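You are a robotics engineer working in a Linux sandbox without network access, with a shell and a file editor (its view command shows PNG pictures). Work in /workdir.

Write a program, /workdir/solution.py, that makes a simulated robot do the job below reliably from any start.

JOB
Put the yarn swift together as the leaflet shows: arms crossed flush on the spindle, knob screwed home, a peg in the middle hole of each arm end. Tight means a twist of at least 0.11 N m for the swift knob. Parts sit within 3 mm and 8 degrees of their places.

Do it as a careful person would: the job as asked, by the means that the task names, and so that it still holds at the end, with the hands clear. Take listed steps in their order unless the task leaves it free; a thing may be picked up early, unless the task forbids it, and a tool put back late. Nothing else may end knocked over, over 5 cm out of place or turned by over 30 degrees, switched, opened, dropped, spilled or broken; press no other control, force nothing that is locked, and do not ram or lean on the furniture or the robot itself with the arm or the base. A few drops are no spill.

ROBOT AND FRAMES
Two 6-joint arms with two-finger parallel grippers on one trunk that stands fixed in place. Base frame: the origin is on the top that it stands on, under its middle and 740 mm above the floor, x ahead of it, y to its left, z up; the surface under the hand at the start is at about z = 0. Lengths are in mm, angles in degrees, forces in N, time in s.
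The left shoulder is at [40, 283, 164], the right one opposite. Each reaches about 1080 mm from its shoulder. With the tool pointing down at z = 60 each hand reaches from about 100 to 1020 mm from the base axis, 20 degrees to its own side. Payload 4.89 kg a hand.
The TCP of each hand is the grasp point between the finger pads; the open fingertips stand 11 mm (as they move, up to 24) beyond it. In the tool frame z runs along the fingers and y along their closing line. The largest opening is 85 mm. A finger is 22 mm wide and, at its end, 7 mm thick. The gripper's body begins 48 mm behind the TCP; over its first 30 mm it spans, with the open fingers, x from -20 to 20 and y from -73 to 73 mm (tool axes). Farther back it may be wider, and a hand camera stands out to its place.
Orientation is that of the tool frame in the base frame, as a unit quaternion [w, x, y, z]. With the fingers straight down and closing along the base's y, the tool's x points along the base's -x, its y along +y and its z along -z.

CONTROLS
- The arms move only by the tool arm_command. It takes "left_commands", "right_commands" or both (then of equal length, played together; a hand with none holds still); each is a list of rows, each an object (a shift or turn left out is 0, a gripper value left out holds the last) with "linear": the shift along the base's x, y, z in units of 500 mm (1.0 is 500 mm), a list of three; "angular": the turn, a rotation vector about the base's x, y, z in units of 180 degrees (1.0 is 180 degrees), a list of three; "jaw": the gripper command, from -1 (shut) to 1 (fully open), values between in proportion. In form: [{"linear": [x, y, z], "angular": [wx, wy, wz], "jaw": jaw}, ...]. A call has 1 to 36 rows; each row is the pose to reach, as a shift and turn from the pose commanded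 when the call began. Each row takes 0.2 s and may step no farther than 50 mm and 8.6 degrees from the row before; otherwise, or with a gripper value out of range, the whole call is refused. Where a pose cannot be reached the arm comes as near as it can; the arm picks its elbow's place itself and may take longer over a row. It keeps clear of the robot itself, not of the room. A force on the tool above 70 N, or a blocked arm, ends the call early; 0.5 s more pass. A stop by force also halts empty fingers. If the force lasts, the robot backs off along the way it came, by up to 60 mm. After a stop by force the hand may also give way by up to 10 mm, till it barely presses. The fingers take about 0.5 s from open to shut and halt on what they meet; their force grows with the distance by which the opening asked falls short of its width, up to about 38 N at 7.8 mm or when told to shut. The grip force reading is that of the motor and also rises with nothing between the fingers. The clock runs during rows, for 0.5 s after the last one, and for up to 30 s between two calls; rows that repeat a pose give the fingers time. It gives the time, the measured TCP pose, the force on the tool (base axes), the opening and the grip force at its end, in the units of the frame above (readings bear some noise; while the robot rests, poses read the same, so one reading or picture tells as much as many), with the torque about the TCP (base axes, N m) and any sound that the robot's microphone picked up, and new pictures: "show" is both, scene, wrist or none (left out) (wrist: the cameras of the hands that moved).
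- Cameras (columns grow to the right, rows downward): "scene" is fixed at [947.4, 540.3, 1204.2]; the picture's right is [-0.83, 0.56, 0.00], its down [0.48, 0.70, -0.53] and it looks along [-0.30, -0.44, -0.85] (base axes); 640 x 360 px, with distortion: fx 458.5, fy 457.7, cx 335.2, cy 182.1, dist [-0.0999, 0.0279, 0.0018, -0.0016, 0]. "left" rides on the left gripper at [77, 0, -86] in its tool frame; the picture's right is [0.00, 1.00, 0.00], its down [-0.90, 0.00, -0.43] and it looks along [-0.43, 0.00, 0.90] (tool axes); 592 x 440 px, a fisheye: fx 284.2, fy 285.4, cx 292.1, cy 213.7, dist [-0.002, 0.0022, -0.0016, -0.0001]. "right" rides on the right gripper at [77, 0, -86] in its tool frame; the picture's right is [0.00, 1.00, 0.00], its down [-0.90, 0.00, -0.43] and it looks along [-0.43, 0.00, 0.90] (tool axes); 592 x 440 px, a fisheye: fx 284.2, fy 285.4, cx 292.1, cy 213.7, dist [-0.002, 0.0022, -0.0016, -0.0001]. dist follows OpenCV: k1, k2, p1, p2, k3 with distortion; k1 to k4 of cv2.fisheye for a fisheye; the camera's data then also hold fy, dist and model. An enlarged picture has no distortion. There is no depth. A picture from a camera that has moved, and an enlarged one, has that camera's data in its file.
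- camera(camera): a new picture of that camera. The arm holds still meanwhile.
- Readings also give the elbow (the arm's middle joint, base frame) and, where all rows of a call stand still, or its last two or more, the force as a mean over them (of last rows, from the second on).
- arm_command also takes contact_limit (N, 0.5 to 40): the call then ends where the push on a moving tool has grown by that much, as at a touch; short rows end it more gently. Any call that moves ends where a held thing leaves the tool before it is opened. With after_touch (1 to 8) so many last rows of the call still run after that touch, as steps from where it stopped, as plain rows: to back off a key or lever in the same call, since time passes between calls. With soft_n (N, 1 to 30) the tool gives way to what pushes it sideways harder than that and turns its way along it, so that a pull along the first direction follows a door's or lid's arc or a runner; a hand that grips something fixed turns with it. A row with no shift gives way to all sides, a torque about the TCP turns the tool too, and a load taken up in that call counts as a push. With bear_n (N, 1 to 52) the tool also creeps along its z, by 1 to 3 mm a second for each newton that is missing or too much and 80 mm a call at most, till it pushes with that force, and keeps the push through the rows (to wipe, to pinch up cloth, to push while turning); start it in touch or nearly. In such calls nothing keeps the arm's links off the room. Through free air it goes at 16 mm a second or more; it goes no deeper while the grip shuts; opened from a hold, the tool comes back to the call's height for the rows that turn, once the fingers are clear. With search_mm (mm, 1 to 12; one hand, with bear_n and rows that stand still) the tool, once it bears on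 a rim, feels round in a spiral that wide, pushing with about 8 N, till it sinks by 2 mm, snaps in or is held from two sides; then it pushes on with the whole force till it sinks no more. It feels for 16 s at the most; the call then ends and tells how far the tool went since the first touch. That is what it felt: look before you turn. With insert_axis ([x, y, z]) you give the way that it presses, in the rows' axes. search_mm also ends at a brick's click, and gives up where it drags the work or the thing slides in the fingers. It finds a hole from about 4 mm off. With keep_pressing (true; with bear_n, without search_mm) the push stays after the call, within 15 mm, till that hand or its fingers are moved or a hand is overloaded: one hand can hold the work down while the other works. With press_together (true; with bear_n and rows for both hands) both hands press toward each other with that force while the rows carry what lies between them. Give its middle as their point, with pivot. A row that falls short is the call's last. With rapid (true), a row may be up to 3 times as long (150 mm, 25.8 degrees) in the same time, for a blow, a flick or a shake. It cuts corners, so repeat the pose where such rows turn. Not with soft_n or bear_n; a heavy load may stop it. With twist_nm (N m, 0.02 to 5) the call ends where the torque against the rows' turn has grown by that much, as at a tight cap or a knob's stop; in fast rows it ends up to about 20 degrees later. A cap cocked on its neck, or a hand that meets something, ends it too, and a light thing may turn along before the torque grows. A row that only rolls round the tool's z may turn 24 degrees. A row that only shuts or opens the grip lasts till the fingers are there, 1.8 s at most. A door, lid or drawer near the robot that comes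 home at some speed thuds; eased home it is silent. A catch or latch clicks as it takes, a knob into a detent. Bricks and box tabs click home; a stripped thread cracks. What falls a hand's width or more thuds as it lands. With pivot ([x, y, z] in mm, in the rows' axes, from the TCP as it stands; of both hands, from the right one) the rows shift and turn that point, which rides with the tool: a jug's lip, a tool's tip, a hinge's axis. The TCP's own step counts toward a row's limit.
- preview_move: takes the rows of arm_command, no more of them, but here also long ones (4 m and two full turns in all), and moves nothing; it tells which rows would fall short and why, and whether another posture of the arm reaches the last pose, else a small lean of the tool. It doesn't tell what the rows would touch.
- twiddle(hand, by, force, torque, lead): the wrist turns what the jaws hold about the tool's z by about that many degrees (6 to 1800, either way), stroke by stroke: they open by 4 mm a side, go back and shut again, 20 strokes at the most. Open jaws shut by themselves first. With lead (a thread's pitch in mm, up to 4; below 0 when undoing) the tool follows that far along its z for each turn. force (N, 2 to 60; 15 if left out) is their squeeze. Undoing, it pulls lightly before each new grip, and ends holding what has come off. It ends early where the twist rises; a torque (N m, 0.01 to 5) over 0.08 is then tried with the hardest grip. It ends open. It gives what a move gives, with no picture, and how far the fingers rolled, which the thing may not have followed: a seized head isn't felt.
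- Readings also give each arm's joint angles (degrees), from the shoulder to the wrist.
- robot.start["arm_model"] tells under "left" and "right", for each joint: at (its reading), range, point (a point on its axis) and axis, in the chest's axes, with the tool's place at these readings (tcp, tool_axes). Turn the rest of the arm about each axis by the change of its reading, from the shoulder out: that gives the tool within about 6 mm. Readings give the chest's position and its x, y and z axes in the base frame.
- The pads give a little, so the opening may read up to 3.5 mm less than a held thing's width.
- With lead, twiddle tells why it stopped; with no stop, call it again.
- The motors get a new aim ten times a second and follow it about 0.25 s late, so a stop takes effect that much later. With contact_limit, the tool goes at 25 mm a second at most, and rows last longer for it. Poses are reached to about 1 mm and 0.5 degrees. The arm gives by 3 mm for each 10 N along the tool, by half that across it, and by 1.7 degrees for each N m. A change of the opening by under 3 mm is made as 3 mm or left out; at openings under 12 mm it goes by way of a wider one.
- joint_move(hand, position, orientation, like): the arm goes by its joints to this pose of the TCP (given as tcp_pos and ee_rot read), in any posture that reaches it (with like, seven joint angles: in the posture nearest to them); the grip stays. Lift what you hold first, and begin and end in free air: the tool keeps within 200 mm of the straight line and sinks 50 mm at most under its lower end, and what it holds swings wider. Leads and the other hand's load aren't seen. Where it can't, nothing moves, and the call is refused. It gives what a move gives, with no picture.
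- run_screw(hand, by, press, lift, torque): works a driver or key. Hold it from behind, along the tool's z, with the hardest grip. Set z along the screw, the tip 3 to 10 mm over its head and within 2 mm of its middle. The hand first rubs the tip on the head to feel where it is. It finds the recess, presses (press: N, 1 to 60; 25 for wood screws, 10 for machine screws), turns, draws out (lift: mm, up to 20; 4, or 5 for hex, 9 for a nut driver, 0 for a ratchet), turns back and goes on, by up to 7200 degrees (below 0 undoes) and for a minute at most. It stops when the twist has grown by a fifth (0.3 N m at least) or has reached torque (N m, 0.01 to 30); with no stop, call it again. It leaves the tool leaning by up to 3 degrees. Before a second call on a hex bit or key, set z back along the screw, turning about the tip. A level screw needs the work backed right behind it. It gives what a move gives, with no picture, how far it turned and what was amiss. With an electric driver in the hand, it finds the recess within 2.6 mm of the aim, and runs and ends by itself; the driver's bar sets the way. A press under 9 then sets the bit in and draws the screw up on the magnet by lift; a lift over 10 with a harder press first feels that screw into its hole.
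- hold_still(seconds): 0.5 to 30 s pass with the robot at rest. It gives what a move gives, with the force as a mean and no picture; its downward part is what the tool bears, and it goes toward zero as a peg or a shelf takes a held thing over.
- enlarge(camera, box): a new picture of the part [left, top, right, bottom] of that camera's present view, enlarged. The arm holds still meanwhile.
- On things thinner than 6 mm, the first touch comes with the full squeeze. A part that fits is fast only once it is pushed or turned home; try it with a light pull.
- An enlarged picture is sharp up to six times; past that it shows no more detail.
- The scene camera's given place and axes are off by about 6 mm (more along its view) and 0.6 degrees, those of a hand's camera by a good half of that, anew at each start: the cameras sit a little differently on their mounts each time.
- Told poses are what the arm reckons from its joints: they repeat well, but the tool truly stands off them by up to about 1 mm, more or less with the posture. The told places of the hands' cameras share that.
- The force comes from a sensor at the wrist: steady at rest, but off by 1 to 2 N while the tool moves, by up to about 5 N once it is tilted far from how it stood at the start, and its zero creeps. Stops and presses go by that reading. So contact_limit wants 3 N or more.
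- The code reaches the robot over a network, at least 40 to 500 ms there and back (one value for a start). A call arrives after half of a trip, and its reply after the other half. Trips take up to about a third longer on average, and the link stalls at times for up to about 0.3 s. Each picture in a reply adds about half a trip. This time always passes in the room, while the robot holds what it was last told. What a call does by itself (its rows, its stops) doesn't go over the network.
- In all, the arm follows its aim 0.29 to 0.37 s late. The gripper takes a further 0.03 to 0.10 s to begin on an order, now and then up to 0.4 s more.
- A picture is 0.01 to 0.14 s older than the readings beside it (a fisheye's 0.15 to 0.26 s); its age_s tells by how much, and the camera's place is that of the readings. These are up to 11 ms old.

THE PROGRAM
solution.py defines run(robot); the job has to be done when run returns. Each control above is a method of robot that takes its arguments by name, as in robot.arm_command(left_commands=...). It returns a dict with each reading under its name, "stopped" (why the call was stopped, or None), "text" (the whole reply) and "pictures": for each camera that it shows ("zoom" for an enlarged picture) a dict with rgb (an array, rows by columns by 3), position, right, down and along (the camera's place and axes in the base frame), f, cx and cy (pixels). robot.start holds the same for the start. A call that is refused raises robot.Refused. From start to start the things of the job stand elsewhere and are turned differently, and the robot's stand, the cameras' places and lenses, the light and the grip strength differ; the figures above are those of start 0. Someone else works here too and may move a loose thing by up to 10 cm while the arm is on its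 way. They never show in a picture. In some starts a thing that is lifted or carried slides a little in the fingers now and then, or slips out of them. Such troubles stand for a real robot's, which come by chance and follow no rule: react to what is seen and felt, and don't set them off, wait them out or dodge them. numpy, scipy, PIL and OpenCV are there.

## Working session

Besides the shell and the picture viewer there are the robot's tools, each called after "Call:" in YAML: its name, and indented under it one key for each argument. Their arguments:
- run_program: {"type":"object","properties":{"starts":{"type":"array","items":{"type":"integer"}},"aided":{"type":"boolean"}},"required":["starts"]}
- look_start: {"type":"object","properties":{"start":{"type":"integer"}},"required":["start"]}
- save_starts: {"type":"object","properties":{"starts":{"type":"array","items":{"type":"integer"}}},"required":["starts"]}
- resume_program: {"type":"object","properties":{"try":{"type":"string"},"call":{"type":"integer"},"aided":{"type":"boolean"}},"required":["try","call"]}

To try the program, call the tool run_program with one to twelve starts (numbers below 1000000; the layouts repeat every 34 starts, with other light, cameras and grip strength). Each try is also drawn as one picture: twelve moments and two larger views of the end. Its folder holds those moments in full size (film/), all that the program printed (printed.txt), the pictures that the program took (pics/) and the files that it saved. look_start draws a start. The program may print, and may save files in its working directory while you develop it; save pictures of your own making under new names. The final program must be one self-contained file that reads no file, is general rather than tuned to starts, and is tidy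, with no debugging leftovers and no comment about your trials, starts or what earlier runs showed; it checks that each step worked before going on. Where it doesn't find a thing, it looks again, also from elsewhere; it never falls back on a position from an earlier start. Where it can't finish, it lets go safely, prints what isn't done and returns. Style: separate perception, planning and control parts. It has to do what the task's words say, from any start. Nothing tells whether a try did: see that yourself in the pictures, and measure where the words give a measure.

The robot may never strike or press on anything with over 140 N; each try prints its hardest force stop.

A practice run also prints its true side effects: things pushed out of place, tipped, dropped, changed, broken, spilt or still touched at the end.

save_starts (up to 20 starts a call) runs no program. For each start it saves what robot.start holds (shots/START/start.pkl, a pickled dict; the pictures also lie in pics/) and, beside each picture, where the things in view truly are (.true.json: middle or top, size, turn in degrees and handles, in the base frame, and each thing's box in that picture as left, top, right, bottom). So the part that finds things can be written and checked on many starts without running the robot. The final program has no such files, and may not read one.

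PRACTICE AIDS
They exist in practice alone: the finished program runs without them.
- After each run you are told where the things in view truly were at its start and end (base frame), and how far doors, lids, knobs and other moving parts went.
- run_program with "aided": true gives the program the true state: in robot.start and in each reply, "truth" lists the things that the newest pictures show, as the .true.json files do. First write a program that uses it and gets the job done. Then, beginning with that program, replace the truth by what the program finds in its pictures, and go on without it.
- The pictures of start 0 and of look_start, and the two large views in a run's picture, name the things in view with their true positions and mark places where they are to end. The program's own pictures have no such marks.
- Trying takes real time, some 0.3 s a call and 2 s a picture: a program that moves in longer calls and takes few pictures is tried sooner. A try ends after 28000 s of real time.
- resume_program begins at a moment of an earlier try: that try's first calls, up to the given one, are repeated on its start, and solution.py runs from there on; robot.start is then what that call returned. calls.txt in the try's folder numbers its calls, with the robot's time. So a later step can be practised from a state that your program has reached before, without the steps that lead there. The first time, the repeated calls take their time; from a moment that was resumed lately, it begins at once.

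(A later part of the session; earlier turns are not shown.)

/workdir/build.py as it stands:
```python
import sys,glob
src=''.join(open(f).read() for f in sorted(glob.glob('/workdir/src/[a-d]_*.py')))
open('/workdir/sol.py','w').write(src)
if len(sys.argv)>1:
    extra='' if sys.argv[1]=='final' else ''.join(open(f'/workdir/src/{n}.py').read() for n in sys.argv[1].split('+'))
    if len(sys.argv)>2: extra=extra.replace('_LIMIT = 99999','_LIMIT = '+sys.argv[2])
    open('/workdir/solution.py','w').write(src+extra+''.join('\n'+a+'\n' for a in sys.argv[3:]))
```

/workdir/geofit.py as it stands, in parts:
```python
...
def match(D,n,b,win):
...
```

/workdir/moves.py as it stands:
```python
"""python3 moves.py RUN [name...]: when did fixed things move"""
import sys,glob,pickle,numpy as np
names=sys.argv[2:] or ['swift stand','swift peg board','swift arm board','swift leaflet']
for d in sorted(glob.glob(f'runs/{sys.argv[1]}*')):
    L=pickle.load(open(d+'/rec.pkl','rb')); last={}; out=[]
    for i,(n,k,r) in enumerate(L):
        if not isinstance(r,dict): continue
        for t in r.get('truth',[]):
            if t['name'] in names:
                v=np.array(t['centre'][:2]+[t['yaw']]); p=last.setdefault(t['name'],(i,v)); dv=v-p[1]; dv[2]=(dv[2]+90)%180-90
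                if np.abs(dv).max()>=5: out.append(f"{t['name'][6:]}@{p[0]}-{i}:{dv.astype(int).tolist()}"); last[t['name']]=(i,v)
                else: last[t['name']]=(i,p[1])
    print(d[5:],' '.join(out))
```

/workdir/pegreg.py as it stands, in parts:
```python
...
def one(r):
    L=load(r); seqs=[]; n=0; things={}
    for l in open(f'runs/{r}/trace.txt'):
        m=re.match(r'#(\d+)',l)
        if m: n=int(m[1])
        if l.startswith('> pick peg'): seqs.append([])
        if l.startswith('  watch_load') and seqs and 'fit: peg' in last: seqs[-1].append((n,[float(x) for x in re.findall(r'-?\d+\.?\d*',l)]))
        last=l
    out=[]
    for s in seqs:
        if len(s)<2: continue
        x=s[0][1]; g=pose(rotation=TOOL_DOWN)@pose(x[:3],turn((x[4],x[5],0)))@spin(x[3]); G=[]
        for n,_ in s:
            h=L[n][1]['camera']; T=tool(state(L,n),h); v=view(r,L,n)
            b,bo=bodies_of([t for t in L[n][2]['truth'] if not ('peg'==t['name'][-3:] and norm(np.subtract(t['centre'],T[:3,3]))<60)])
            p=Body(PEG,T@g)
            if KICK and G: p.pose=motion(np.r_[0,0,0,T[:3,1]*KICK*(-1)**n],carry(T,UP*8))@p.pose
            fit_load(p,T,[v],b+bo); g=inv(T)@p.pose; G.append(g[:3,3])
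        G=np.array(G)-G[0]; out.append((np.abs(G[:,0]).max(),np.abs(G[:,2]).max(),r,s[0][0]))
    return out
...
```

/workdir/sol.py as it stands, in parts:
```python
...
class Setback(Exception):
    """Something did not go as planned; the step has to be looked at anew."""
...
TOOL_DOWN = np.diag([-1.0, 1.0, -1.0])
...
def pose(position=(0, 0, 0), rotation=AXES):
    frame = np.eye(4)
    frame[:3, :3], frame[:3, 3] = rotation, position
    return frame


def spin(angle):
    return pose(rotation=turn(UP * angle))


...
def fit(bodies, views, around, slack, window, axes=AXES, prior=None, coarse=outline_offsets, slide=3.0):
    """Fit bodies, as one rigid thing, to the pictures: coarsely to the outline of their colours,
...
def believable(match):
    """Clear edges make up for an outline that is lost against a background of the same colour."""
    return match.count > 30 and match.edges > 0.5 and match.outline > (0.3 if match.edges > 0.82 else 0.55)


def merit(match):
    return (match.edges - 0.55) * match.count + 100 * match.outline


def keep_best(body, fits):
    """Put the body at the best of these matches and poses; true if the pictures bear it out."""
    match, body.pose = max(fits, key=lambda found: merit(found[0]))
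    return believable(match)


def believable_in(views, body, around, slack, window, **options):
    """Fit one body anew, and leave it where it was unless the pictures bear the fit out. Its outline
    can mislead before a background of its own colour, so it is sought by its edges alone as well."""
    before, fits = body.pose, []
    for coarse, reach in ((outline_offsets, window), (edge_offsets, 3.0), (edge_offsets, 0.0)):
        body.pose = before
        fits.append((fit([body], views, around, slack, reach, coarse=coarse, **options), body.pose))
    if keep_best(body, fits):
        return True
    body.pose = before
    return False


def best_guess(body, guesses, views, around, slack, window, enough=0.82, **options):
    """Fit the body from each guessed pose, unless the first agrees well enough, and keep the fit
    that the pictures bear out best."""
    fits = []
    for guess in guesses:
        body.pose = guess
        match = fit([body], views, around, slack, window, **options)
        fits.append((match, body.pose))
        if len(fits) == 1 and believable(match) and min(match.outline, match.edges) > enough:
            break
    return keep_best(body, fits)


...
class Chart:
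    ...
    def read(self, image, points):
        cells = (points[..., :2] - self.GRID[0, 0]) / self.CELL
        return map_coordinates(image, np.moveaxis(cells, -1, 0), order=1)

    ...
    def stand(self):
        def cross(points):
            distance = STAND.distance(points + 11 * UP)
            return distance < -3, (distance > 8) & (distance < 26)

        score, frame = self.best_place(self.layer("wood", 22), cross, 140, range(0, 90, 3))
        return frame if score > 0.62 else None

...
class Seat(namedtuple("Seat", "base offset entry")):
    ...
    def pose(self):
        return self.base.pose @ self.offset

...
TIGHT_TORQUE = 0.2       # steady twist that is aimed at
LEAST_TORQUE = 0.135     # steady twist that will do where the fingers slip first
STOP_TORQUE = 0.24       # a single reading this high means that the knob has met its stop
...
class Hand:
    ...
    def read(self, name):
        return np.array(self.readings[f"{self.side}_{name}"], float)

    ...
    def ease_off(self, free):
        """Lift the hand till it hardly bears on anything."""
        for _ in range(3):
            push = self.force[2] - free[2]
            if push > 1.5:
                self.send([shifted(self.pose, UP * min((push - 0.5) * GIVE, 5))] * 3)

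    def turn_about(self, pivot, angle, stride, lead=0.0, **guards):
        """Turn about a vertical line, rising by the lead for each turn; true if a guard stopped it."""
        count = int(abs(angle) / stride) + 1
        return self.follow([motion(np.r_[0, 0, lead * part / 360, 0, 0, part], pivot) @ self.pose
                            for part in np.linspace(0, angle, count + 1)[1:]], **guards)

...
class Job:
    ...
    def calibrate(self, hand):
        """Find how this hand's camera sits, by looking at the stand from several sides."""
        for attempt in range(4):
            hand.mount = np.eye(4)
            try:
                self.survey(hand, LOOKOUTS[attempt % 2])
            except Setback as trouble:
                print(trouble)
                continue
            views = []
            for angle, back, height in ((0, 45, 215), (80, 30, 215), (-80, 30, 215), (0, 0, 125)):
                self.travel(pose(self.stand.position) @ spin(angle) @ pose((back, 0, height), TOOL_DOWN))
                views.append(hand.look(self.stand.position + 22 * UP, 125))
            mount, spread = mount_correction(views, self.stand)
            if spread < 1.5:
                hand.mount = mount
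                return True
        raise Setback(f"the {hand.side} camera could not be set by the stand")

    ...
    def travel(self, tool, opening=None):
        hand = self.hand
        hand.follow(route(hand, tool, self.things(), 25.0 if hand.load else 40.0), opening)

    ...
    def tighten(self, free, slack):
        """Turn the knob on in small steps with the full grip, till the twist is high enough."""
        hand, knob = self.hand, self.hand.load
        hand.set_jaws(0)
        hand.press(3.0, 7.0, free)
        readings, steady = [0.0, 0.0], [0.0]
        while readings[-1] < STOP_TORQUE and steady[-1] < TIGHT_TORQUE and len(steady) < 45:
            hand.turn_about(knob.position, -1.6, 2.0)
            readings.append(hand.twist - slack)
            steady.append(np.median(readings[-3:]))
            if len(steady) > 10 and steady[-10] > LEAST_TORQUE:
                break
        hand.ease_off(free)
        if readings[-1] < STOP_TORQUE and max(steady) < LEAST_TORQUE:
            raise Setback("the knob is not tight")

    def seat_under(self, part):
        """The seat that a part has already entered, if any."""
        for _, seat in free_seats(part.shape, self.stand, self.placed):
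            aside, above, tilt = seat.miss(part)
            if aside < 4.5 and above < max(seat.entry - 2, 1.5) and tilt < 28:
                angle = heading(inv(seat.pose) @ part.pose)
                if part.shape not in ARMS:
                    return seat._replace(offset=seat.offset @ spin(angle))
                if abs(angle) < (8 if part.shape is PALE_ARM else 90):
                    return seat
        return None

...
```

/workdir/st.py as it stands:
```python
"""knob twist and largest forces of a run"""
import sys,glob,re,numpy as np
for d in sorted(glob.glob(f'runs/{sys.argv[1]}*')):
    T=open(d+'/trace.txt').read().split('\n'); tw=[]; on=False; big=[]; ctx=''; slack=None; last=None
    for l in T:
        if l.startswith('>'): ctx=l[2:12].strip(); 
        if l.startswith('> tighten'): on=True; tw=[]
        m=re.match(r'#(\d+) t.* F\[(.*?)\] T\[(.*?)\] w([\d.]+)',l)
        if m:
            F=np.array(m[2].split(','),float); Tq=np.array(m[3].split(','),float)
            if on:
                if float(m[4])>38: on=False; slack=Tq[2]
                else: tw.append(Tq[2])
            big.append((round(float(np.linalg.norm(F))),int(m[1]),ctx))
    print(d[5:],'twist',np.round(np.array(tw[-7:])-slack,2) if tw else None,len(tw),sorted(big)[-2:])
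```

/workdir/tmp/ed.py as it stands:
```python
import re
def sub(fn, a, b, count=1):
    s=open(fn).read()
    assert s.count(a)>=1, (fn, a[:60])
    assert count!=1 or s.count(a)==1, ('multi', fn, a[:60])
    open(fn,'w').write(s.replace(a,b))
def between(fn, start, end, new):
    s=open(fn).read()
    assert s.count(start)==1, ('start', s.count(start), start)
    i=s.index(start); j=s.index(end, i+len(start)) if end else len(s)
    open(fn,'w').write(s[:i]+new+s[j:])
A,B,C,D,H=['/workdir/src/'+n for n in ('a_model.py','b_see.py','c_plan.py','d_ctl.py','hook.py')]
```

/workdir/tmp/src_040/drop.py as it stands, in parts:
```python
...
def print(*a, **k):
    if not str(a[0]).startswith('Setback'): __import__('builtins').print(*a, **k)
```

```bash
cd /workdir && sed -i "s/'fit: peg' in last/': peg' in last/" pegreg.py && (python3 pegreg.py 038; python3 pegreg.py 038 4) 2>&1 | tail -4; cat > tmp/f6.py <<'EOF'
"""triples of believable_in fits in the traces: where does a later fit beat a good first one?"""
import glob,re,numpy as np
R=[]
for f in sorted(glob.glob('runs/0[34][289]_*/trace.txt')):
    T=open(f).read().split('\n'); k=0; n=0
    def P(l):
        m=re.match(r'  fit: (.*?)x1 \[(.*?)\] h(\S+) t\[(.*?)\] o(\S+) e(\S+) n(\d+)',l)
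        return m and (m[1],np.array(m[2].split(),float),float(m[5]),float(m[6]),int(m[7]))
    while k<len(T)-2:
        if T[k].startswith('#'): n=T[k].split()[0]
        t=[P(l) for l in T[k:k+3]]
        if all(t) and len({x[0] for x in t})==1:
            me=[(x[3]-.55)*x[4]+100*x[2] for x in t]; b=int(np.argmax(me))
            d=np.linalg.norm(t[b][1]-t[0][1])
            R.append((d,f[5:-10],n,t[0][0],t[0][2:],t[b][2:])); k+=3
        else: k+=1
print(len(R),sum(r[0]>.7 for r in R))
for r in sorted(R,key=lambda r:-r[4][1]):
    if r[0]>.7 and r[5][1]>.6: print(round(r[0],1),*r[1:])
EOF
python3 tmp/f6.py
```

```text
48 x [0.35 0.64 0.84 1.27] z [0.31 1.37 2.5 ] ['2048#325:0.9', '2134#337:0.9', '2072#326:1.1', '2067#252:1.1', '122#271:1.3']
48 x [0.46 0.77 1.11 2.24] z [0.37 1.41 2.45] ['2072#326:1.1', '2072#297:1.3', '122#271:1.3', '2048#325:2.1', '131#267:2.2']
1959 50
2.9 042_start3007 #28 stand (0.99, 0.99, 291) (0.99, 0.97, 315)
2.9 042_start3007 #41 stand (0.99, 0.99, 292) (0.99, 0.97, 315)
3.0 042_start3007 #54 stand (0.99, 0.99, 291) (0.99, 0.98, 315)
2.9 042_start3007 #67 stand (0.99, 0.99, 291) (0.99, 0.98, 315)
0.7 039_start2073 #570 peg (0.92, 0.92, 208) (0.93, 0.95, 209)
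1.0 039_start2073 #572 peg (0.92, 0.92, 209) (0.89, 0.96, 209)
1.4 042_start2071 #326 peg (0.93, 0.92, 212) (0.91, 0.95, 210)
1.2 038_start2048 #237 peg (0.91, 0.89, 216) (0.92, 0.95, 215)
1.0 038_start2117 #86 dark arm (0.89, 0.89, 346) (0.9, 0.9, 350)
1.0 039_start2056 #560 peg (0.92, 0.89, 218) (0.92, 0.94, 216)
1.3 038_start2136 #275 peg (0.86, 0.88, 210) (0.88, 0.95, 209)
1.3 038_start2136 #277 peg (0.87, 0.88, 211) (0.88, 0.94, 210)
2.5 042_start3005 #273 peg (0.96, 0.88, 214) (0.95, 0.94, 215)
2.1 042_start3005 #275 peg (0.95, 0.88, 217) (0.96, 0.95, 218)
2.2 038_start122 #307 peg (0.91, 0.87, 216) (0.92, 0.93, 206)
1.2 038_start2136 #271 peg (0.86, 0.87, 210) (0.86, 0.94, 210)
1.6 038_start2136 #304 peg (0.94, 0.87, 211) (0.93, 0.95, 210)
1.5 038_start2136 #308 peg (0.94, 0.87, 209) (0.94, 0.95, 208)
1.0 039_start2103 #264 dark arm (0.9, 0.87, 294) (0.9, 0.93, 310)
1.2 042_start2025 #270 peg (0.95, 0.87, 212) (0.95, 0.94, 211)
2.3 042_start2025 #272 peg (0.94, 0.87, 215) (0.95, 0.93, 214)
2.2 038_start2008 #349 peg (0.93, 0.86, 220) (0.92, 0.92, 217)
2.5 038_start2136 #273 peg (0.89, 0.86, 211) (0.86, 0.94, 210)
1.4 038_start2136 #312 peg (0.92, 0.86, 210) (0.92, 0.95, 210)
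1.2 042_start2025 #268 peg (0.94, 0.86, 215) (0.95, 0.92, 213)
1.5 042_start2025 #276 peg (0.93, 0.86, 217) (0.96, 0.94, 217)
1.8 042_start2125 #302 peg (0.91, 0.86, 208) (0.93, 0.96, 208)
2.4 038_start122 #305 peg (0.92, 0.85, 211) (0.93, 0.97, 203)
1.4 038_start2136 #310 peg (0.88, 0.85, 217) (0.89, 0.95, 216)
1.9 038_start122 #336 peg (0.91, 0.84, 217) (0.92, 0.92, 216)
1.6 038_start2008 #260 peg (0.92, 0.84, 215) (0.95, 0.91, 214)
0.9 039_start2058 #444 peg (0.97, 0.83, 154) (0.97, 0.95, 152)
1.6 039_start2058 #499 peg (0.96, 0.83, 152) (0.96, 0.95, 152)
3.3 042_start2125 #300 peg (0.93, 0.83, 210) (0.93, 0.92, 208)
2.7 042_start2125 #304 peg (0.93, 0.83, 209) (0.93, 0.96, 208)
0.8 039_start2063 #578 peg (0.97, 0.8, 154) (0.97, 0.91, 184)
3.3 038_start2008 #351 peg (0.93, 0.79, 220) (0.93, 0.92, 217)
1.8 039_start2040 #186 pale arm (0.91, 0.78, 322) (0.91, 0.95, 339)
1.5 039_start2040 #793 peg (0.96, 0.78, 234) (0.96, 0.78, 237)
0.8 039_start2103 #597 peg (0.91, 0.78, 153) (0.9, 0.87, 154)
1.4 039_start2040 #275 dark arm (0.95, 0.7, 214) (0.94, 0.85, 207)
0.8 039_start2073 #38 pale arm (0.97, 0.69, 256) (0.97, 0.74, 257)
1.1 039_start2061 #785 peg (0.94, 0.68, 168) (0.95, 0.73, 173)
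2.4 039_start2061 #748 peg (0.78, 0.62, 189) (0.79, 0.66, 182)
2.4 039_start2061 #750 peg (0.77, 0.62, 190) (0.79, 0.66, 182)
```

```bash
cd /workdir/tmp && cat > e_bi.py <<'EOF'
from ed import *
between(B,'def keep_best(body, fits):','def best_guess(','''def believable_in(views, body, around, slack, window, **options):
    """Fit one body anew, and leave it where it was unless the pictures bear the fit out. Its outline
    can mislead before a background of its own colour, so in doubt it is sought by its edges alone too."""
    before, fits = body.pose, []
    for coarse, reach in ((outline_offsets, window), (edge_offsets, 3.0), (edge_offsets, 0.0)):
        body.pose = before
        match = fit([body], views, around, slack, reach, coarse=coarse, **options)
        fits.append((match, body.pose))
        if min(match.outline, match.edges) > 0.95:
            break
    match, best = max(fits, key=lambda found: 2 * found[0].edges + found[0].outline)
    body.pose = best if believable(match) else before
    return believable(match)


''')
sub(B,'''    return keep_best(body, fits)
''','''    match, body.pose = max(fits, key=lambda found: merit(found[0]))
    return believable(match)
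''')
sub(D,'''                self.travel(pose(self.stand.position) @ spin(angle) @ pose((back, 0, height), TOOL_DOWN))
''','''                self.travel(pose(self.stand.position) @ spin(angle + 9 * attempt) @ pose((back, 0, height), TOOL_DOWN))
''')
between(D,'        readings, steady = [0.0, 0.0], [0.0]\n','    def seat_under','''        readings, steady, tight = [0.0] * 2, [0.0] * 10, False
        while not tight and len(readings) < 50:
            hand.turn_about(knob.position, -1.6, 2.0)
            readings.append(hand.twist - slack)
            steady.append(np.median(readings[-3:]))
            tight = readings[-1] >= STOP_TORQUE or steady[-1] >= TIGHT_TORQUE or steady[-10] > LEAST_TORQUE
        hand.ease_off(free)
        if not tight:
            raise Setback("the knob is not tight")

''')
EOF
python3 e_bi.py; cd ..; python3 build.py final; python3 lint.py; (python3 pegreg.py 038; python3 pegreg.py 038 4) 2>&1 | tail -4; python3 st.py 042; python3 st.py 038 | cut -c1-75; python3 build.py hook+expose 800
```

```text
unused def run
unused local edges eye
2195 lines; over 120: 0
48 x [0.35 0.64 0.84 1.27] z [0.31 1.37 2.5 ] ['2048#325:0.9', '2134#337:0.9', '2072#326:1.1', '2067#252:1.1', '122#271:1.3']
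48 x [0.46 0.77 1.11 2.24] z [0.37 1.41 2.45] ['2072#326:1.1', '2072#297:1.3', '122#271:1.3', '2048#325:2.1', '131#267:2.2']
042_start124 twist [0.15 0.17 0.2  0.2  0.19 0.19 0.18] 18 [(9, 337, 'drive'), (10, 225, 'tighten')]
042_start2025 twist [0.16 0.19 0.2  0.17 0.18 0.17 0.15] 15 [(9, 123, 'run_down'), (9, 278, 'drive')]
042_start2071 twist [0.16 0.19 0.18 0.15 0.15 0.08 0.04] 20 [(8, 245, 'drive'), (9, 301, 'drive')]
042_start2125 twist [0.13 0.16 0.17 0.17 0.13 0.13 0.1 ] 18 [(7, 335, 'drive'), (8, 246, 'drive')]
042_start3005 twist [0.15 0.17 0.21 0.3  0.2  0.2  0.18] 22 [(9, 277, 'drive'), (10, 199, 'tighten')]
042_start3007 twist [0.2  0.11 0.07 0.06 0.09 0.05 0.04] 20 [(8, 480, 'drive'), (8, 538, 'drive')]
038_start122 twist [0.16 0.1  0.16 0.12 0.12 0.05 0.04] 23 [(8, 309, 'drive
038_start131 twist [0.12 0.14 0.14 0.2  0.25 0.09 0.12] 19 [(8, 276, 'drive
038_start2004 twist [0.19 0.2  0.16 0.32 0.2  0.21 0.12] 26 [(9, 281, 'driv
038_start2008 twist [0.19 0.19 0.24 0.45 0.36 0.31 0.31] 25 [(9, 353, 'driv
038_start2018 twist [0.13 0.2  0.24 0.34 0.24 0.22 0.19] 24 [(9, 253, 'driv
038_start2048 twist [0.16 0.16 0.17 0.19 0.29 0.2  0.17] 12 [(8, 332, 'driv
038_start2067 twist [0.12 0.16 0.15 0.16 0.38 0.25 0.1 ] 19 [(8, 290, 'driv
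038_start2072 twist [0.19 0.13 0.13 0.18 0.34 0.19 0.22] 17 [(9, 205, 'tigh
038_start2079 twist [0.17 0.18 0.18 0.47 0.37 0.28 0.24] 16 [(8, 307, 'driv
038_start2117 twist [0.13 0.14 0.14 0.3  0.19 0.2  0.19] 18 [(8, 305, 'driv
038_start2134 twist [0.13 0.16 0.18 0.19 0.21 0.2  0.2 ] 11 [(9, 172, 'run_
038_start2136 twist [0.15 0.04 0.16 0.2  0.3  0.24 0.09] 25 [(8, 194, 'tigh
```

Call:
run_program:
  starts: [2210,2211,2240,2243,2217,2236,2239,2228,2219,2233,2215,2231]
  aided: true

```text
start 2210: the program ran to its end; ended at 738 s after 356 calls; force stops 0; side effects: none; picture: runs/043_start2210/film.png
truly, at the start (base frame, mm): swift stand middle [483.0, -63.0, 31.0], turned -79.0 degrees; pale arm middle [494.0, -302.0, 27.0], turned 173.0 degrees; dark arm middle [494.0, -431.0, 22.0], turned 2.0 degrees; swift peg middle [436.0, 209.0, 55.0], turned 100.0 degrees; swift peg middle [423.0, 287.0, 55.0], turned 100.0 degrees; swift peg middle [510.0, 221.0, 55.0], turned 100.0 degrees; swift peg middle [497.0, 300.0, 55.0], turned 100.0 degrees; swift knob middle [612.0, 253.0, 30.0], turned 134.0 degrees; swift peg board middle [503.0, 260.0, 9.0], turned 100.0 degrees; swift arm board middle [490.0, -337.0, 9.0], turned 83.0 degrees
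truly, at the end (base frame, mm): swift stand middle [482.0, -62.0, 31.0], turned -79.0 degrees; pale arm middle [482.0, -62.0, 41.0], turned -169.0 degrees; dark arm middle [481.0, -62.0, 41.0], turned -79.0 degrees; swift peg middle [508.0, -194.0, 87.0], turned 121.0 degrees; swift peg middle [455.0, 69.0, 87.0], turned 111.0 degrees; swift peg middle [350.0, -88.0, 87.0], turned 40.0 degrees; swift peg middle [612.0, -36.0, 87.0], turned 21.0 degrees; swift knob middle [482.0, -62.0, 63.0], turned -176.0 degrees
left level 192 gain 1.518 glare 0.87
right level 224 gain 1.772 glare 1.00
The swift is put together.
real 1191s cpu 117s calls 357

start 2211: the program ran to its end; ended at 791 s after 351 calls; force stops 0; side effects: none; picture: runs/043_start2211/film.png
truly, at the start (base frame, mm): swift stand middle [536.0, -49.0, 31.0], turned 80.0 degrees; pale arm middle [485.0, -271.0, 24.0], turned -15.0 degrees; dark arm middle [482.0, -396.0, 27.0], turned -180.0 degrees; swift peg middle [404.0, 201.0, 55.0], turned 91.0 degrees; swift peg middle [403.0, 281.0, 55.0], turned 91.0 degrees; swift peg middle [479.0, 202.0, 55.0], turned 91.0 degrees; swift peg middle [478.0, 282.0, 55.0], turned 91.0 degrees; swift knob middle [592.0, 190.0, 30.0], turned -8.0 degrees; swift peg board middle [478.0, 242.0, 9.0], turned 91.0 degrees; swift arm board middle [482.0, -361.0, 9.0], turned 90.0 degrees; swift leaflet middle [217.0, 73.0, 133.0], turned 90.0 degrees
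truly, at the end (base frame, mm): swift stand middle [533.0, -49.0, 31.0], turned 80.0 degrees; pale arm middle [533.0, -49.0, 41.0], turned -10.0 degrees; dark arm middle [533.0, -49.0, 41.0], turned -100.0 degrees; swift peg middle [557.0, 82.0, 87.0], turned 91.0 degrees; swift peg middle [664.0, -73.0, 87.0], turned 110.0 degrees; swift peg middle [509.0, -181.0, 87.0], turned 91.0 degrees; swift peg middle [401.0, -25.0, 87.0], turned -9.0 degrees; swift knob middle [533.0, -49.0, 63.0], turned 72.0 degrees
left level 223 gain 1.243 glare 1.00
right level 201 gain 1.554 glare 1.00
The swift is put together.
real 1204s cpu 105s calls 352

start 2240: the program ran to its end; ended at 868 s after 377 calls; force stops 0; side effects: none; picture: runs/043_start2240/film.png
truly, at the start (base frame, mm): swift stand middle [496.0, 34.0, 31.0], turned -70.0 degrees; pale arm middle [500.0, -234.0, 25.0], turned -20.0 degrees; dark arm middle [494.0, -383.0, 27.0], turned -26.0 degrees; swift peg middle [437.0, 275.0, 55.0], turned 80.0 degrees; swift peg middle [451.0, 354.0, 55.0], turned 80.0 degrees; swift peg middle [511.0, 262.0, 55.0], turned 80.0 degrees; swift peg middle [525.0, 340.0, 55.0], turned 80.0 degrees; swift knob middle [627.0, 341.0, 30.0], turned -141.0 degrees; swift peg board middle [518.0, 301.0, 9.0], turned 80.0 degrees; swift arm board middle [495.0, -317.0, 9.0], turned 81.0 degrees; swift leaflet middle [223.0, 137.0, 133.0], turned 94.0 degrees
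truly, at the end (base frame, mm): swift stand middle [494.0, 34.0, 31.0], turned -73.0 degrees; pale arm middle [495.0, 34.0, 41.0], turned 17.0 degrees; dark arm middle [494.0, 34.0, 41.0], turned -73.0 degrees; swift peg middle [367.0, -5.0, 87.0], turned 7.0 degrees; swift peg middle [455.0, 162.0, 87.0], turned 37.0 degrees; swift peg middle [534.0, -94.0, 87.0], turned 96.0 degrees; swift peg middle [622.0, 74.0, 87.0], turned 7.0 degrees; swift knob middle [494.0, 34.0, 63.0], turned -30.0 degrees
left level 204 gain 1.634 glare 1.00
right level 212 gain 1.612 glare 1.00
Setback: the knob is no longer where it was
The swift is put together.
real 1425s cpu 193s calls 378

start 2243: the program ran to its end; ended at 945 s after 432 calls; force stops 0; side effects: none; picture: runs/043_start2243/film.png
truly, at the start (base frame, mm): swift stand middle [501.0, -51.0, 31.0], turned 163.0 degrees; pale arm middle [514.0, -334.0, 27.0], turned -169.0 degrees; dark arm middle [517.0, -475.0, 14.0], turned -172.0 degrees; swift peg middle [454.0, 197.0, 55.0], turned 91.0 degrees; swift peg middle [452.0, 277.0, 55.0], turned 91.0 degrees; swift peg middle [529.0, 199.0, 55.0], turned 91.0 degrees; swift peg middle [527.0, 279.0, 55.0], turned 91.0 degrees; swift knob middle [615.0, 179.0, 30.0], turned 139.0 degrees; swift arm board middle [521.0, -368.0, 9.0], turned 101.0 degrees; swift peg board middle [528.0, 239.0, 9.0], turned 91.0 degrees; swift leaflet middle [219.0, -6.0, 133.0], turned 93.0 degrees
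truly, at the end (base frame, mm): swift stand middle [502.0, -49.0, 31.0], turned 163.0 degrees; pale arm middle [502.0, -49.0, 41.0], turned 162.0 degrees; dark arm middle [502.0, -49.0, 41.0], turned -108.0 degrees; swift peg middle [376.0, -7.0, 87.0], turned 33.0 degrees; swift peg middle [630.0, -91.0, 87.0], turned 113.0 degrees; swift peg middle [460.0, -176.0, 87.0], turned 83.0 degrees; swift peg middle [543.0, 78.0, 87.0], turned 73.0 degrees; swift knob middle [502.0, -49.0, 63.0], turned 49.0 degrees
left level 211 gain 1.303 glare 1.00
right level 191 gain 1.316 glare 0.82
Setback: the peg slipped out of the fingers
Setback: the peg slipped out of the fingers
The swift is put together.
real 1423s cpu 157s calls 433

start 2217: the program ran to its end; ended at 904 s after 396 calls; force stops 0; side effects: none; picture: runs/043_start2217/film.png
truly, at the start (base frame, mm): swift stand middle [485.0, -63.0, 31.0], turned 31.0 degrees; pale arm middle [445.0, -380.0, 27.0], turned 159.0 degrees; dark arm middle [421.0, -463.0, 27.0], turned -11.0 degrees; swift peg middle [359.0, 157.0, 55.0], turned 97.0 degrees; swift peg middle [349.0, 236.0, 55.0], turned 97.0 degrees; swift peg middle [433.0, 166.0, 55.0], turned 97.0 degrees; swift peg middle [424.0, 245.0, 55.0], turned 97.0 degrees; swift knob middle [606.0, 150.0, 12.0], turned 175.0 degrees; swift arm board middle [432.0, -413.0, 9.0], turned 69.0 degrees; swift peg board middle [428.0, 206.0, 9.0], turned 97.0 degrees
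truly, at the end (base frame, mm): swift stand middle [482.0, -61.0, 31.0], turned 30.0 degrees; pale arm middle [482.0, -61.0, 41.0], turned -149.0 degrees; dark arm middle [481.0, -61.0, 41.0], turned -60.0 degrees; swift peg middle [596.0, 7.0, 87.0], turned 58.0 degrees; swift peg middle [549.0, -177.0, 87.0], turned 76.0 degrees; swift peg middle [367.0, -130.0, 87.0], turned 58.0 degrees; swift peg middle [414.0, 54.0, 87.0], turned 127.0 degrees; swift knob middle [482.0, -61.0, 63.0], turned 45.0 degrees
left level 191 gain 1.214 glare 0.84
right level 221 gain 1.525 glare 1.00
The swift is put together.
real 1385s cpu 183s calls 397

start 2236: the program ran to its end; ended at 853 s after 399 calls; force stops 0; side effects: none; picture: runs/043_start2236/film.png
truly, at the start (base frame, mm): swift stand middle [465.0, 18.0, 31.0], turned 176.0 degrees; pale arm middle [490.0, -236.0, 27.0], turned 177.0 degrees; dark arm middle [526.0, -304.0, 27.0], turned 2.0 degrees; swift peg middle [414.0, 286.0, 55.0], turned 97.0 degrees; swift peg middle [404.0, 366.0, 55.0], turned 97.0 degrees; swift peg middle [488.0, 296.0, 55.0], turned 97.0 degrees; swift peg middle [478.0, 375.0, 55.0], turned 97.0 degrees; swift knob middle [642.0, 396.0, 12.0], turned -77.0 degrees; swift arm board middle [488.0, -271.0, 9.0], turned 87.0 degrees; swift peg board middle [483.0, 336.0, 9.0], turned 97.0 degrees
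truly, at the end (base frame, mm): swift stand middle [465.0, 18.0, 31.0], turned 176.0 degrees; pale arm middle [465.0, 18.0, 41.0], turned 177.0 degrees; dark arm middle [465.0, 18.0, 41.0], turned 87.0 degrees; swift peg middle [458.0, -115.0, 87.0], turned 94.0 degrees; swift peg middle [598.0, 12.0, 87.0], turned -6.0 degrees; swift peg middle [332.0, 25.0, 87.0], turned 5.0 degrees; swift peg middle [472.0, 151.0, 87.0], turned 74.0 degrees; swift knob middle [465.0, 18.0, 63.0], turned 160.0 degrees
left level 223 gain 1.272 glare 1.00
right level 196 gain 1.588 glare 1.00
The swift is put together.
real 1351s cpu 201s calls 400

start 2239: the program ran to its end; ended at 808 s after 340 calls; force stops 0; side effects: none; picture: runs/043_start2239/film.png
truly, at the start (base frame, mm): swift stand middle [558.0, 6.0, 31.0], turned -100.0 degrees; pale arm middle [505.0, -322.0, 27.0], turned 174.0 degrees; dark arm middle [498.0, -392.0, 27.0], turned 174.0 degrees; swift peg middle [425.0, 197.0, 55.0], turned 99.0 degrees; swift peg middle [413.0, 276.0, 55.0], turned 99.0 degrees; swift peg middle [499.0, 208.0, 55.0], turned 99.0 degrees; swift peg middle [487.0, 287.0, 55.0], turned 99.0 degrees; swift knob middle [615.0, 340.0, 14.0], turned 83.0 degrees; swift arm board middle [501.0, -357.0, 9.0], turned 84.0 degrees; swift peg board middle [493.0, 248.0, 9.0], turned 99.0 degrees; swift leaflet middle [198.0, -69.0, 133.0], turned 90.0 degrees
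truly, at the end (base frame, mm): swift stand middle [556.0, 10.0, 31.0], turned -100.0 degrees; pale arm middle [556.0, 10.0, 41.0], turned 170.0 degrees; dark arm middle [556.0, 10.0, 41.0], turned -99.0 degrees; swift peg middle [688.0, -13.0, 87.0], turned 19.0 degrees; swift peg middle [578.0, 142.0, 87.0], turned 89.0 degrees; swift peg middle [534.0, -122.0, 87.0], turned 99.0 degrees; swift peg middle [424.0, 33.0, 87.0], turned 0.0 degrees; swift knob middle [556.0, 10.0, 63.0], turned 176.0 degrees
left level 225 gain 1.187 glare 1.00
right level 190 gain 1.116 glare 0.79
The swift is put together.
real 1258s cpu 116s calls 341

start 2228: the program ran to its end; ended at 808 s after 379 calls; force stops 0; side effects: none; picture: runs/043_start2228/film.png
truly, at the start (base frame, mm): swift stand middle [543.0, -112.0, 31.0], turned -158.0 degrees; pale arm middle [482.0, -324.0, 27.0], turned 6.0 degrees; dark arm middle [492.0, -419.0, 27.0], turned -173.0 degrees; swift peg middle [414.0, 214.0, 55.0], turned 94.0 degrees; swift peg middle [408.0, 293.0, 55.0], turned 94.0 degrees; swift peg middle [489.0, 219.0, 55.0], turned 94.0 degrees; swift peg middle [483.0, 299.0, 55.0], turned 94.0 degrees; swift knob middle [538.0, 228.0, 30.0], turned 112.0 degrees; swift peg board middle [486.0, 259.0, 9.0], turned 94.0 degrees; swift arm board middle [488.0, -384.0, 9.0], turned 97.0 degrees
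truly, at the end (base frame, mm): swift stand middle [461.0, -128.0, 31.0], turned -162.0 degrees; pale arm middle [461.0, -129.0, 41.0], turned 18.0 degrees; dark arm middle [461.0, -129.0, 41.0], turned 108.0 degrees; swift peg middle [334.0, -170.0, 87.0], turned 42.0 degrees; swift peg middle [502.0, -256.0, 87.0], turned 52.0 degrees; swift peg middle [419.0, -2.0, 87.0], turned 123.0 degrees; swift peg middle [588.0, -88.0, 87.0], turned 152.0 degrees; swift knob middle [461.0, -128.0, 63.0], turned -71.0 degrees
left level 184 gain 1.455 glare 0.52
right level 209 gain 1.469 glare 1.00
The swift is put together.
real 1186s cpu 118s calls 380

start 2219: the program ran to its end; ended at 899 s after 378 calls; force stops 0; side effects: none; picture: runs/043_start2219/film.png
truly, at the start (base frame, mm): swift stand middle [521.0, -69.0, 31.0], turned 9.0 degrees; pale arm middle [454.0, -389.0, 27.0], turned 176.0 degrees; dark arm middle [447.0, -477.0, 27.0], turned -177.0 degrees; swift peg middle [384.0, 141.0, 55.0], turned 104.0 degrees; swift peg middle [365.0, 219.0, 55.0], turned 104.0 degrees; swift peg middle [457.0, 159.0, 55.0], turned 104.0 degrees; swift peg middle [438.0, 237.0, 55.0], turned 104.0 degrees; swift knob middle [524.0, 165.0, 30.0], turned -73.0 degrees; swift leaflet middle [173.0, -110.0, 133.0], turned 90.0 degrees; swift peg board middle [447.0, 198.0, 9.0], turned 104.0 degrees; swift arm board middle [452.0, -424.0, 9.0], turned 86.0 degrees
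truly, at the end (base frame, mm): swift stand middle [521.0, -69.0, 31.0], turned 8.0 degrees; pale arm middle [521.0, -69.0, 41.0], turned -171.0 degrees; dark arm middle [521.0, -69.0, 41.0], turned -82.0 degrees; swift peg middle [653.0, -49.0, 87.0], turned 42.0 degrees; swift peg middle [502.0, 63.0, 87.0], turned 122.0 degrees; swift peg middle [540.0, -202.0, 87.0], turned 121.0 degrees; swift peg middle [389.0, -89.0, 87.0], turned 22.0 degrees; swift knob middle [521.0, -69.0, 63.0], turned -167.0 degrees
left level 207 gain 1.268 glare 1.00
right level 197 gain 1.906 glare 1.00
Setback: the dark arm slipped out of the fingers
The swift is put together.
real 1311s cpu 130s calls 379 ['0.0] the right upper arm leant on something, up to 6 N chest']

start 2233: the program ran to its end; ended at 794 s after 351 calls; force stops 0; side effects: none; picture: runs/043_start2233/film.png
truly, at the start (base frame, mm): swift stand middle [496.0, -16.0, 31.0], turned 3.0 degrees; pale arm middle [480.0, -237.0, 27.0], turned -5.0 degrees; dark arm middle [457.0, -353.0, 27.0], turned -169.0 degrees; swift peg middle [390.0, 229.0, 55.0], turned 87.0 degrees; swift peg middle [394.0, 309.0, 55.0], turned 87.0 degrees; swift peg middle [465.0, 226.0, 55.0], turned 87.0 degrees; swift peg middle [468.0, 306.0, 55.0], turned 87.0 degrees; swift knob middle [669.0, 371.0, 12.0], turned -65.0 degrees; swift peg board middle [467.0, 266.0, 9.0], turned 87.0 degrees; swift arm board middle [450.0, -319.0, 9.0], turned 101.0 degrees; swift leaflet middle [183.0, 39.0, 133.0], turned 93.0 degrees
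truly, at the end (base frame, mm): swift stand middle [489.0, -13.0, 31.0], turned 1.0 degrees; pale arm middle [489.0, -13.0, 41.0], turned 2.0 degrees; dark arm middle [489.0, -13.0, 41.0], turned -88.0 degrees; swift peg middle [623.0, -9.0, 87.0], turned 19.0 degrees; swift peg middle [484.0, 120.0, 87.0], turned 90.0 degrees; swift peg middle [494.0, -147.0, 87.0], turned 89.0 degrees; swift peg middle [356.0, -17.0, 87.0], turned 0.0 degrees; swift knob middle [489.0, -13.0, 63.0], turned 36.0 degrees
left level 197 gain 1.563 glare 1.00
right level 181 gain 1.108 glare 0.33
The swift is put together.
real 1290s cpu 155s calls 352

start 2215: the program ran to its end; ended at 798 s after 371 calls; force stops 0; side effects: none; picture: runs/043_start2215/film.png
truly, at the start (base frame, mm): swift stand middle [538.0, -43.0, 31.0], turned 14.0 degrees; pale arm middle [501.0, -263.0, 27.0], turned -177.0 degrees; dark arm middle [505.0, -333.0, 27.0], turned -177.0 degrees; swift peg middle [426.0, 218.0, 55.0], turned 90.0 degrees; swift peg middle [427.0, 298.0, 55.0], turned 90.0 degrees; swift peg middle [501.0, 218.0, 55.0], turned 90.0 degrees; swift peg middle [502.0, 298.0, 55.0], turned 90.0 degrees; swift knob middle [577.0, 321.0, 30.0], turned 56.0 degrees; swift arm board middle [503.0, -298.0, 9.0], turned 93.0 degrees; swift peg board middle [501.0, 258.0, 9.0], turned 90.0 degrees
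truly, at the end (base frame, mm): swift stand middle [535.0, -42.0, 31.0], turned 14.0 degrees; pale arm middle [535.0, -42.0, 41.0], turned -166.0 degrees; dark arm middle [535.0, -42.0, 41.0], turned 104.0 degrees; swift peg middle [503.0, 88.0, 87.0], turned 114.0 degrees; swift peg middle [666.0, -10.0, 87.0], turned 134.0 degrees; swift peg middle [406.0, -74.0, 87.0], turned 33.0 degrees; swift peg middle [568.0, -171.0, 87.0], turned 93.0 degrees; swift knob middle [535.0, -42.0, 63.0], turned -153.0 degrees
left level 193 gain 1.251 glare 0.91
right level 202 gain 1.355 glare 1.00
Setback: the pale arm slipped out of the fingers
The swift is put together.
real 1199s cpu 117s calls 372

start 2231: the program ran to its end; ended at 1064 s after 485 calls; force stops 0; side effects: none; picture: runs/043_start2231/film.png
truly, at the start (base frame, mm): swift stand middle [549.0, -17.0, 31.0], turned 117.0 degrees; pale arm middle [481.0, -269.0, 27.0], turned 20.0 degrees; dark arm middle [507.0, -358.0, 27.0], turned -161.0 degrees; swift peg middle [431.0, 202.0, 55.0], turned 87.0 degrees; swift peg middle [436.0, 282.0, 55.0], turned 87.0 degrees; swift peg middle [506.0, 198.0, 55.0], turned 87.0 degrees; swift peg middle [511.0, 277.0, 55.0], turned 87.0 degrees; swift knob middle [577.0, 206.0, 30.0], turned 114.0 degrees; swift arm board middle [496.0, -325.0, 9.0], turned 109.0 degrees; swift peg board middle [509.0, 237.0, 9.0], turned 87.0 degrees
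truly, at the end (base frame, mm): swift stand middle [543.0, -19.0, 31.0], turned 119.0 degrees; pale arm middle [543.0, -19.0, 41.0], turned 118.0 degrees; dark arm middle [543.0, -19.0, 41.0], turned -151.0 degrees; swift peg middle [480.0, 100.0, 87.0], turned 134.0 degrees; swift peg middle [660.0, 46.0, 87.0], turned 156.0 degrees; swift peg middle [605.0, -137.0, 87.0], turned 115.0 degrees; swift peg middle [425.0, -84.0, 87.0], turned -154.0 degrees; swift knob middle [543.0, -19.0, 63.0], turned -85.0 degrees
left level 182 gain 1.276 glare 0.40
right level 199 gain 1.459 glare 1.00
Setback: the knob is no longer where it was
Setback: the knob is no longer where it was
No peg is in sight.
No peg is in sight.
The swift is put together.
real 1586s cpu 242s calls 486
```

```bash
cd /workdir && python3 st.py 043 | cut -c1-110; for r in 043_start2240 043_start2231; do python3 moves.py $r; grep -n -B7 "^! .*no longer" runs/$r/trace.txt | grep -v "^.*> " | cut -c1-150 | head -40; done; grep -n "survey:" runs/043_start2231/trace.txt | tail -16 | cut -c1-260
```

```text
043_start2210 twist [0.18 0.15 0.13 0.41 0.37 0.32 0.16] 16 [(8, 253, 'drive'), (8, 346, 'drive')]
043_start2211 twist [0.15 0.12 0.15 0.21 0.24 0.16 0.14] 23 [(8, 304, 'drive'), (8, 341, 'drive')]
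043_start2215 twist [0.18 0.19 0.24 0.27 0.24 0.22 0.2 ] 21 [(8, 220, 'tighten'), (9, 361, 'drive')]
043_start2217 twist [0.18 0.2  0.19 0.2  0.19 0.17 0.12] 17 [(8, 343, 'drive'), (8, 373, 'drive')]
043_start2219 twist [0.11 0.16 0.23 0.25 0.19 0.18 0.15] 26 [(9, 224, 'tighten'), (10, 367, 'drive')]
043_start2228 twist [0.18 0.18 0.17 0.36 0.21 0.23 0.18] 18 [(10, 209, 'tighten'), (10, 211, 'tighten')]
043_start2231 twist [0.14 0.19 0.2  0.2  0.18 0.18 0.18] 21 [(8, 332, 'drive'), (10, 362, 'drive')]
043_start2233 twist [0.16 0.13 0.15 0.19 0.18 0.17 0.14] 16 [(8, 209, 'tighten'), (8, 242, 'drive')]
043_start2236 twist [0.17 0.18 0.18 0.2  0.2  0.2  0.21] 15 [(9, 248, 'tighten'), (9, 356, 'drive')]
043_start2239 twist [0.18 0.12 0.2  0.23 0.18 0.17 0.17] 22 [(9, 199, 'tighten'), (9, 200, 'tighten')]
043_start2240 twist [0.13 0.16 0.14 0.16 0.3  0.22 0.15] 18 [(8, 354, 'drive'), (10, 211, 'tighten')]
043_start2243 twist [0.12 0.18 0.17 0.32 0.25 0.23 0.22] 24 [(8, 390, 'drive'), (8, 422, 'drive')]
043_start2240 
237-  plan_grasp: right [626.9 330.1  45.6] [array([35., -0.,  0.]), np.float64(90.0)] direct False
239-#102 t256.9 r n19 [627.1, 295.5, 95.0] j6=-48.3 F[-0.49, -1.4, 0.13] T[0.14, -0.02, -0.02] w49.3 g0.0 
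240-#103 enlarge
241-  fit: knobx1 [626.86 340.31  16.91] h0.0 t[0.1 0.1] o0.00 e0.07 n155
242-  fit: knobx1 [627.12 344.89  16.95] h-0.0 t[-0.1  0.1] o0.00 e0.08 n155
243-  fit: knobx1 [626.86 340.31  16.91] h0.0 t[0.1 0.1] o0.00 e0.07 n155
244:! pick: the knob is no longer where it was
245:! mount: the knob is no longer where it was
043_start2231 stand@89-90:[-5, -3, 2]
244-  fit: knobx1 [576.61 206.71  18.25] h-0.0 t[-0. -0.] o0.89 e0.98 n168
245-#107 t235.7 l n3 [576.6, 206.5, 97.0] j6=53.8 F[0.15, 0.4, 0.59] T[-0.09, 0.0, 0.01] w49.2 g0.0 
246-#108 t238.7 l n12 [576.9, 206.8, 51.7] j6=53.4 F[0.32, 0.33, 0.58] T[-0.1, 0.06, 0.01] w49.2 g0.1 
247-#109 enlarge
248-  fit: knobx1 [576.35 207.84  18.3 ] h-0.0 t[0.1 0.1] o0.00 e0.10 n169
249-  fit: knobx1 [575.25 208.76  18.23] h-0.0 t[-0.3  0. ] o0.00 e0.11 n168
250-  fit: knobx1 [576.35 207.84  18.3 ] h-0.0 t[0.1 0.1] o0.00 e0.10 n169
251:! pick: the knob is no longer where it was
252:! mount: the knob is no longer where it was
--
276-  fit: knobx1 [549.58 270.22  17.99] h0.0 t[-0.  -1.4] o0.92 e0.94 n78
277-#121 t259.5 l n3 [547.5, 270.5, 96.1] j6=-13.2 F[0.0, 0.36, 0.51] T[-0.11, -0.03, 0.01] w49.2 g0.1 
278-#122 t262.4 l n11 [548.7, 270.2, 52.6] j6=-13.0 F[0.26, 0.45, 0.09] T[-0.07, 0.02, 0.02] w49.2 g0.0 
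279-#123 enlarge
280-  fit: knobx1 [549.67 270.17  18.01] h0.0 t[ 0.3 -1.1] o0.61 e0.90 n27
281-  fit: knobx1 [549.67 270.17  18.01] h0.0 t[ 0.2 -1.2] o0.61 e0.90 n27
282-  fit: knobx1 [549.67 270.17  18.01] h0.0 t[ 0.2 -1.2] o0.61 e0.90 n27
283:! pick: the knob is no longer where it was
284:! mount: the knob is no longer where it was
826:  survey: stand [543 -20   0]; pale arm [543 -20  41]; dark arm [543 -20  41]; knob [543 -20  51]; peg [426 -88  38]; peg [659  48  38]; peg [474  96  38]; board [507 236   0]; board [ 493 -318    0]; leaflet [304  56   0]
836:  survey: stand [543 -20   0]; pale arm [543 -20  41]; dark arm [543 -20  41]; knob [543 -20  51]; peg [426 -88  38]; peg [660  48  38]; peg [475  97  38]; board [507 231   0]; board [ 495 -322    0]; leaflet [300  48   0]
845:  survey: stand [543 -20   0]; pale arm [543 -20  41]; dark arm [543 -20  41]; knob [543 -20  51]; peg [426 -88  38]; peg [659  48  38]; peg [474  96  38]; board [508 230   0]; board [ 495 -323    0]; leaflet [304  68   0]
879:  survey: stand [542 -20   0]; pale arm [542 -20  41]; dark arm [542 -20  41]; knob [542 -20  51]; peg [ 482 -141   38]; peg [602 101  38]; peg [421  40  38]; board [507 231   0]; board [ 495 -322    0]; leaflet [300  48   0]
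893:  survey: stand [543 -20   0]; pale arm [543 -20  41]; dark arm [543 -20  41]; knob [543 -20  51]; peg [ 483 -141   38]; peg [602 102  38]; peg [421  39  38]; board [507 236   0]; board [ 493 -318    0]; leaflet [304  56   0]
902:  survey: stand [542 -19   0]; pale arm [542 -19  41]; dark arm [542 -19  41]; knob [542 -19  51]; peg [ 483 -141   38]; peg [601 102  38]; peg [420  39  38]; board [507 236   0]; board [ 493 -318    0]; leaflet [300  48   0]
912:  survey: stand [542 -20   0]; pale arm [542 -20  41]; dark arm [542 -20  41]; knob [542 -20  51]; peg [ 484 -142   38]; peg [601 102  38]; peg [421  38  38]; peg [664 -78  38]; board [507 231   0]; board [ 495 -322    0]; leaflet [308  68   0]
936:  survey: stand [543 -20   0]; pale arm [543 -20  41]; dark arm [543 -20  41]; knob [543 -20  51]; peg [ 484 -141   38]; peg [601 102  38]; peg [421  38  38]; peg [665 -77  38]; board [507 231   0]; board [ 495 -322    0]; leaflet [300  48   0]
951:  survey: stand [542 -20   0]; pale arm [542 -20  41]; dark arm [542 -20  41]; knob [542 -20  51]; peg [ 483 -141   38]; peg [601 101  38]; peg [421  39  38]; board [507 231   0]; board [ 495 -322    0]; leaflet [300  48   0]
960:  survey: stand [542 -20   0]; pale arm [542 -20  41]; dark arm [542 -20  41]; knob [542 -20  51]; peg [ 484 -142   38]; peg [601 101  38]; peg [421  38  38]; board [507 231   0]; board [ 495 -322    0]; leaflet [308  68   0]
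970:  survey: stand [542 -20   0]; pale arm [542 -19  41]; dark arm [542 -19  41]; knob [542 -20  51]; peg [ 484 -141   38]; peg [601 102  38]; peg [421  39  38]; board [507 236   0]; board [ 493 -318    0]; leaflet [300  48   0]
982:  survey: stand [542 -19   0]; pale arm [542 -19  41]; dark arm [543 -19  41]; knob [542 -20  51]; peg [ 483 -141   38]; peg [602 102  38]; peg [421  40  38]; board [507 236   0]; board [ 493 -318    0]; leaflet [304  56   0]
1013:  survey: stand [542 -19   0]; pale arm [542 -19  41]; dark arm [542 -19  41]; knob [542 -19  51]; peg [ 563 -153   38]; peg [522 114  38]; peg [409 -40  38]; peg [676   2  38]; board [507 236   0]; board [ 493 -318    0]; leaflet [300  48   0]
1026:  survey: stand [543 -20   0]; pale arm [543 -20  41]; dark arm [543 -20  41]; knob [543 -20  51]; peg [ 563 -153   38]; peg [523 114  38]; peg [409 -40  38]; peg [676   1  38]; board [508 236   0]; board [ 494 -318    0]; leaflet [304  60   0]
1048:  survey: stand [542 -20   0]; pale arm [542 -20  41]; dark arm [542 -20  41]; knob [542 -20  51]; peg [ 564 -153   38]; peg [520 113  38]; peg [409 -43  38]; peg [675   3  38]; board [507 231   0]; board [ 495 -323    0]; leaflet [300  48   0]
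1080:  survey: stand [542 -20   0]; pale arm [542 -20  41]; dark arm [542 -20  41]; knob [542 -20  51]; peg [ 607 -138   38]; peg [478  99  38]; peg [424 -84  38]; peg [661  45  38]; board [507 231   0]; board [ 495 -322    0]; leaflet [300  48   0]
```

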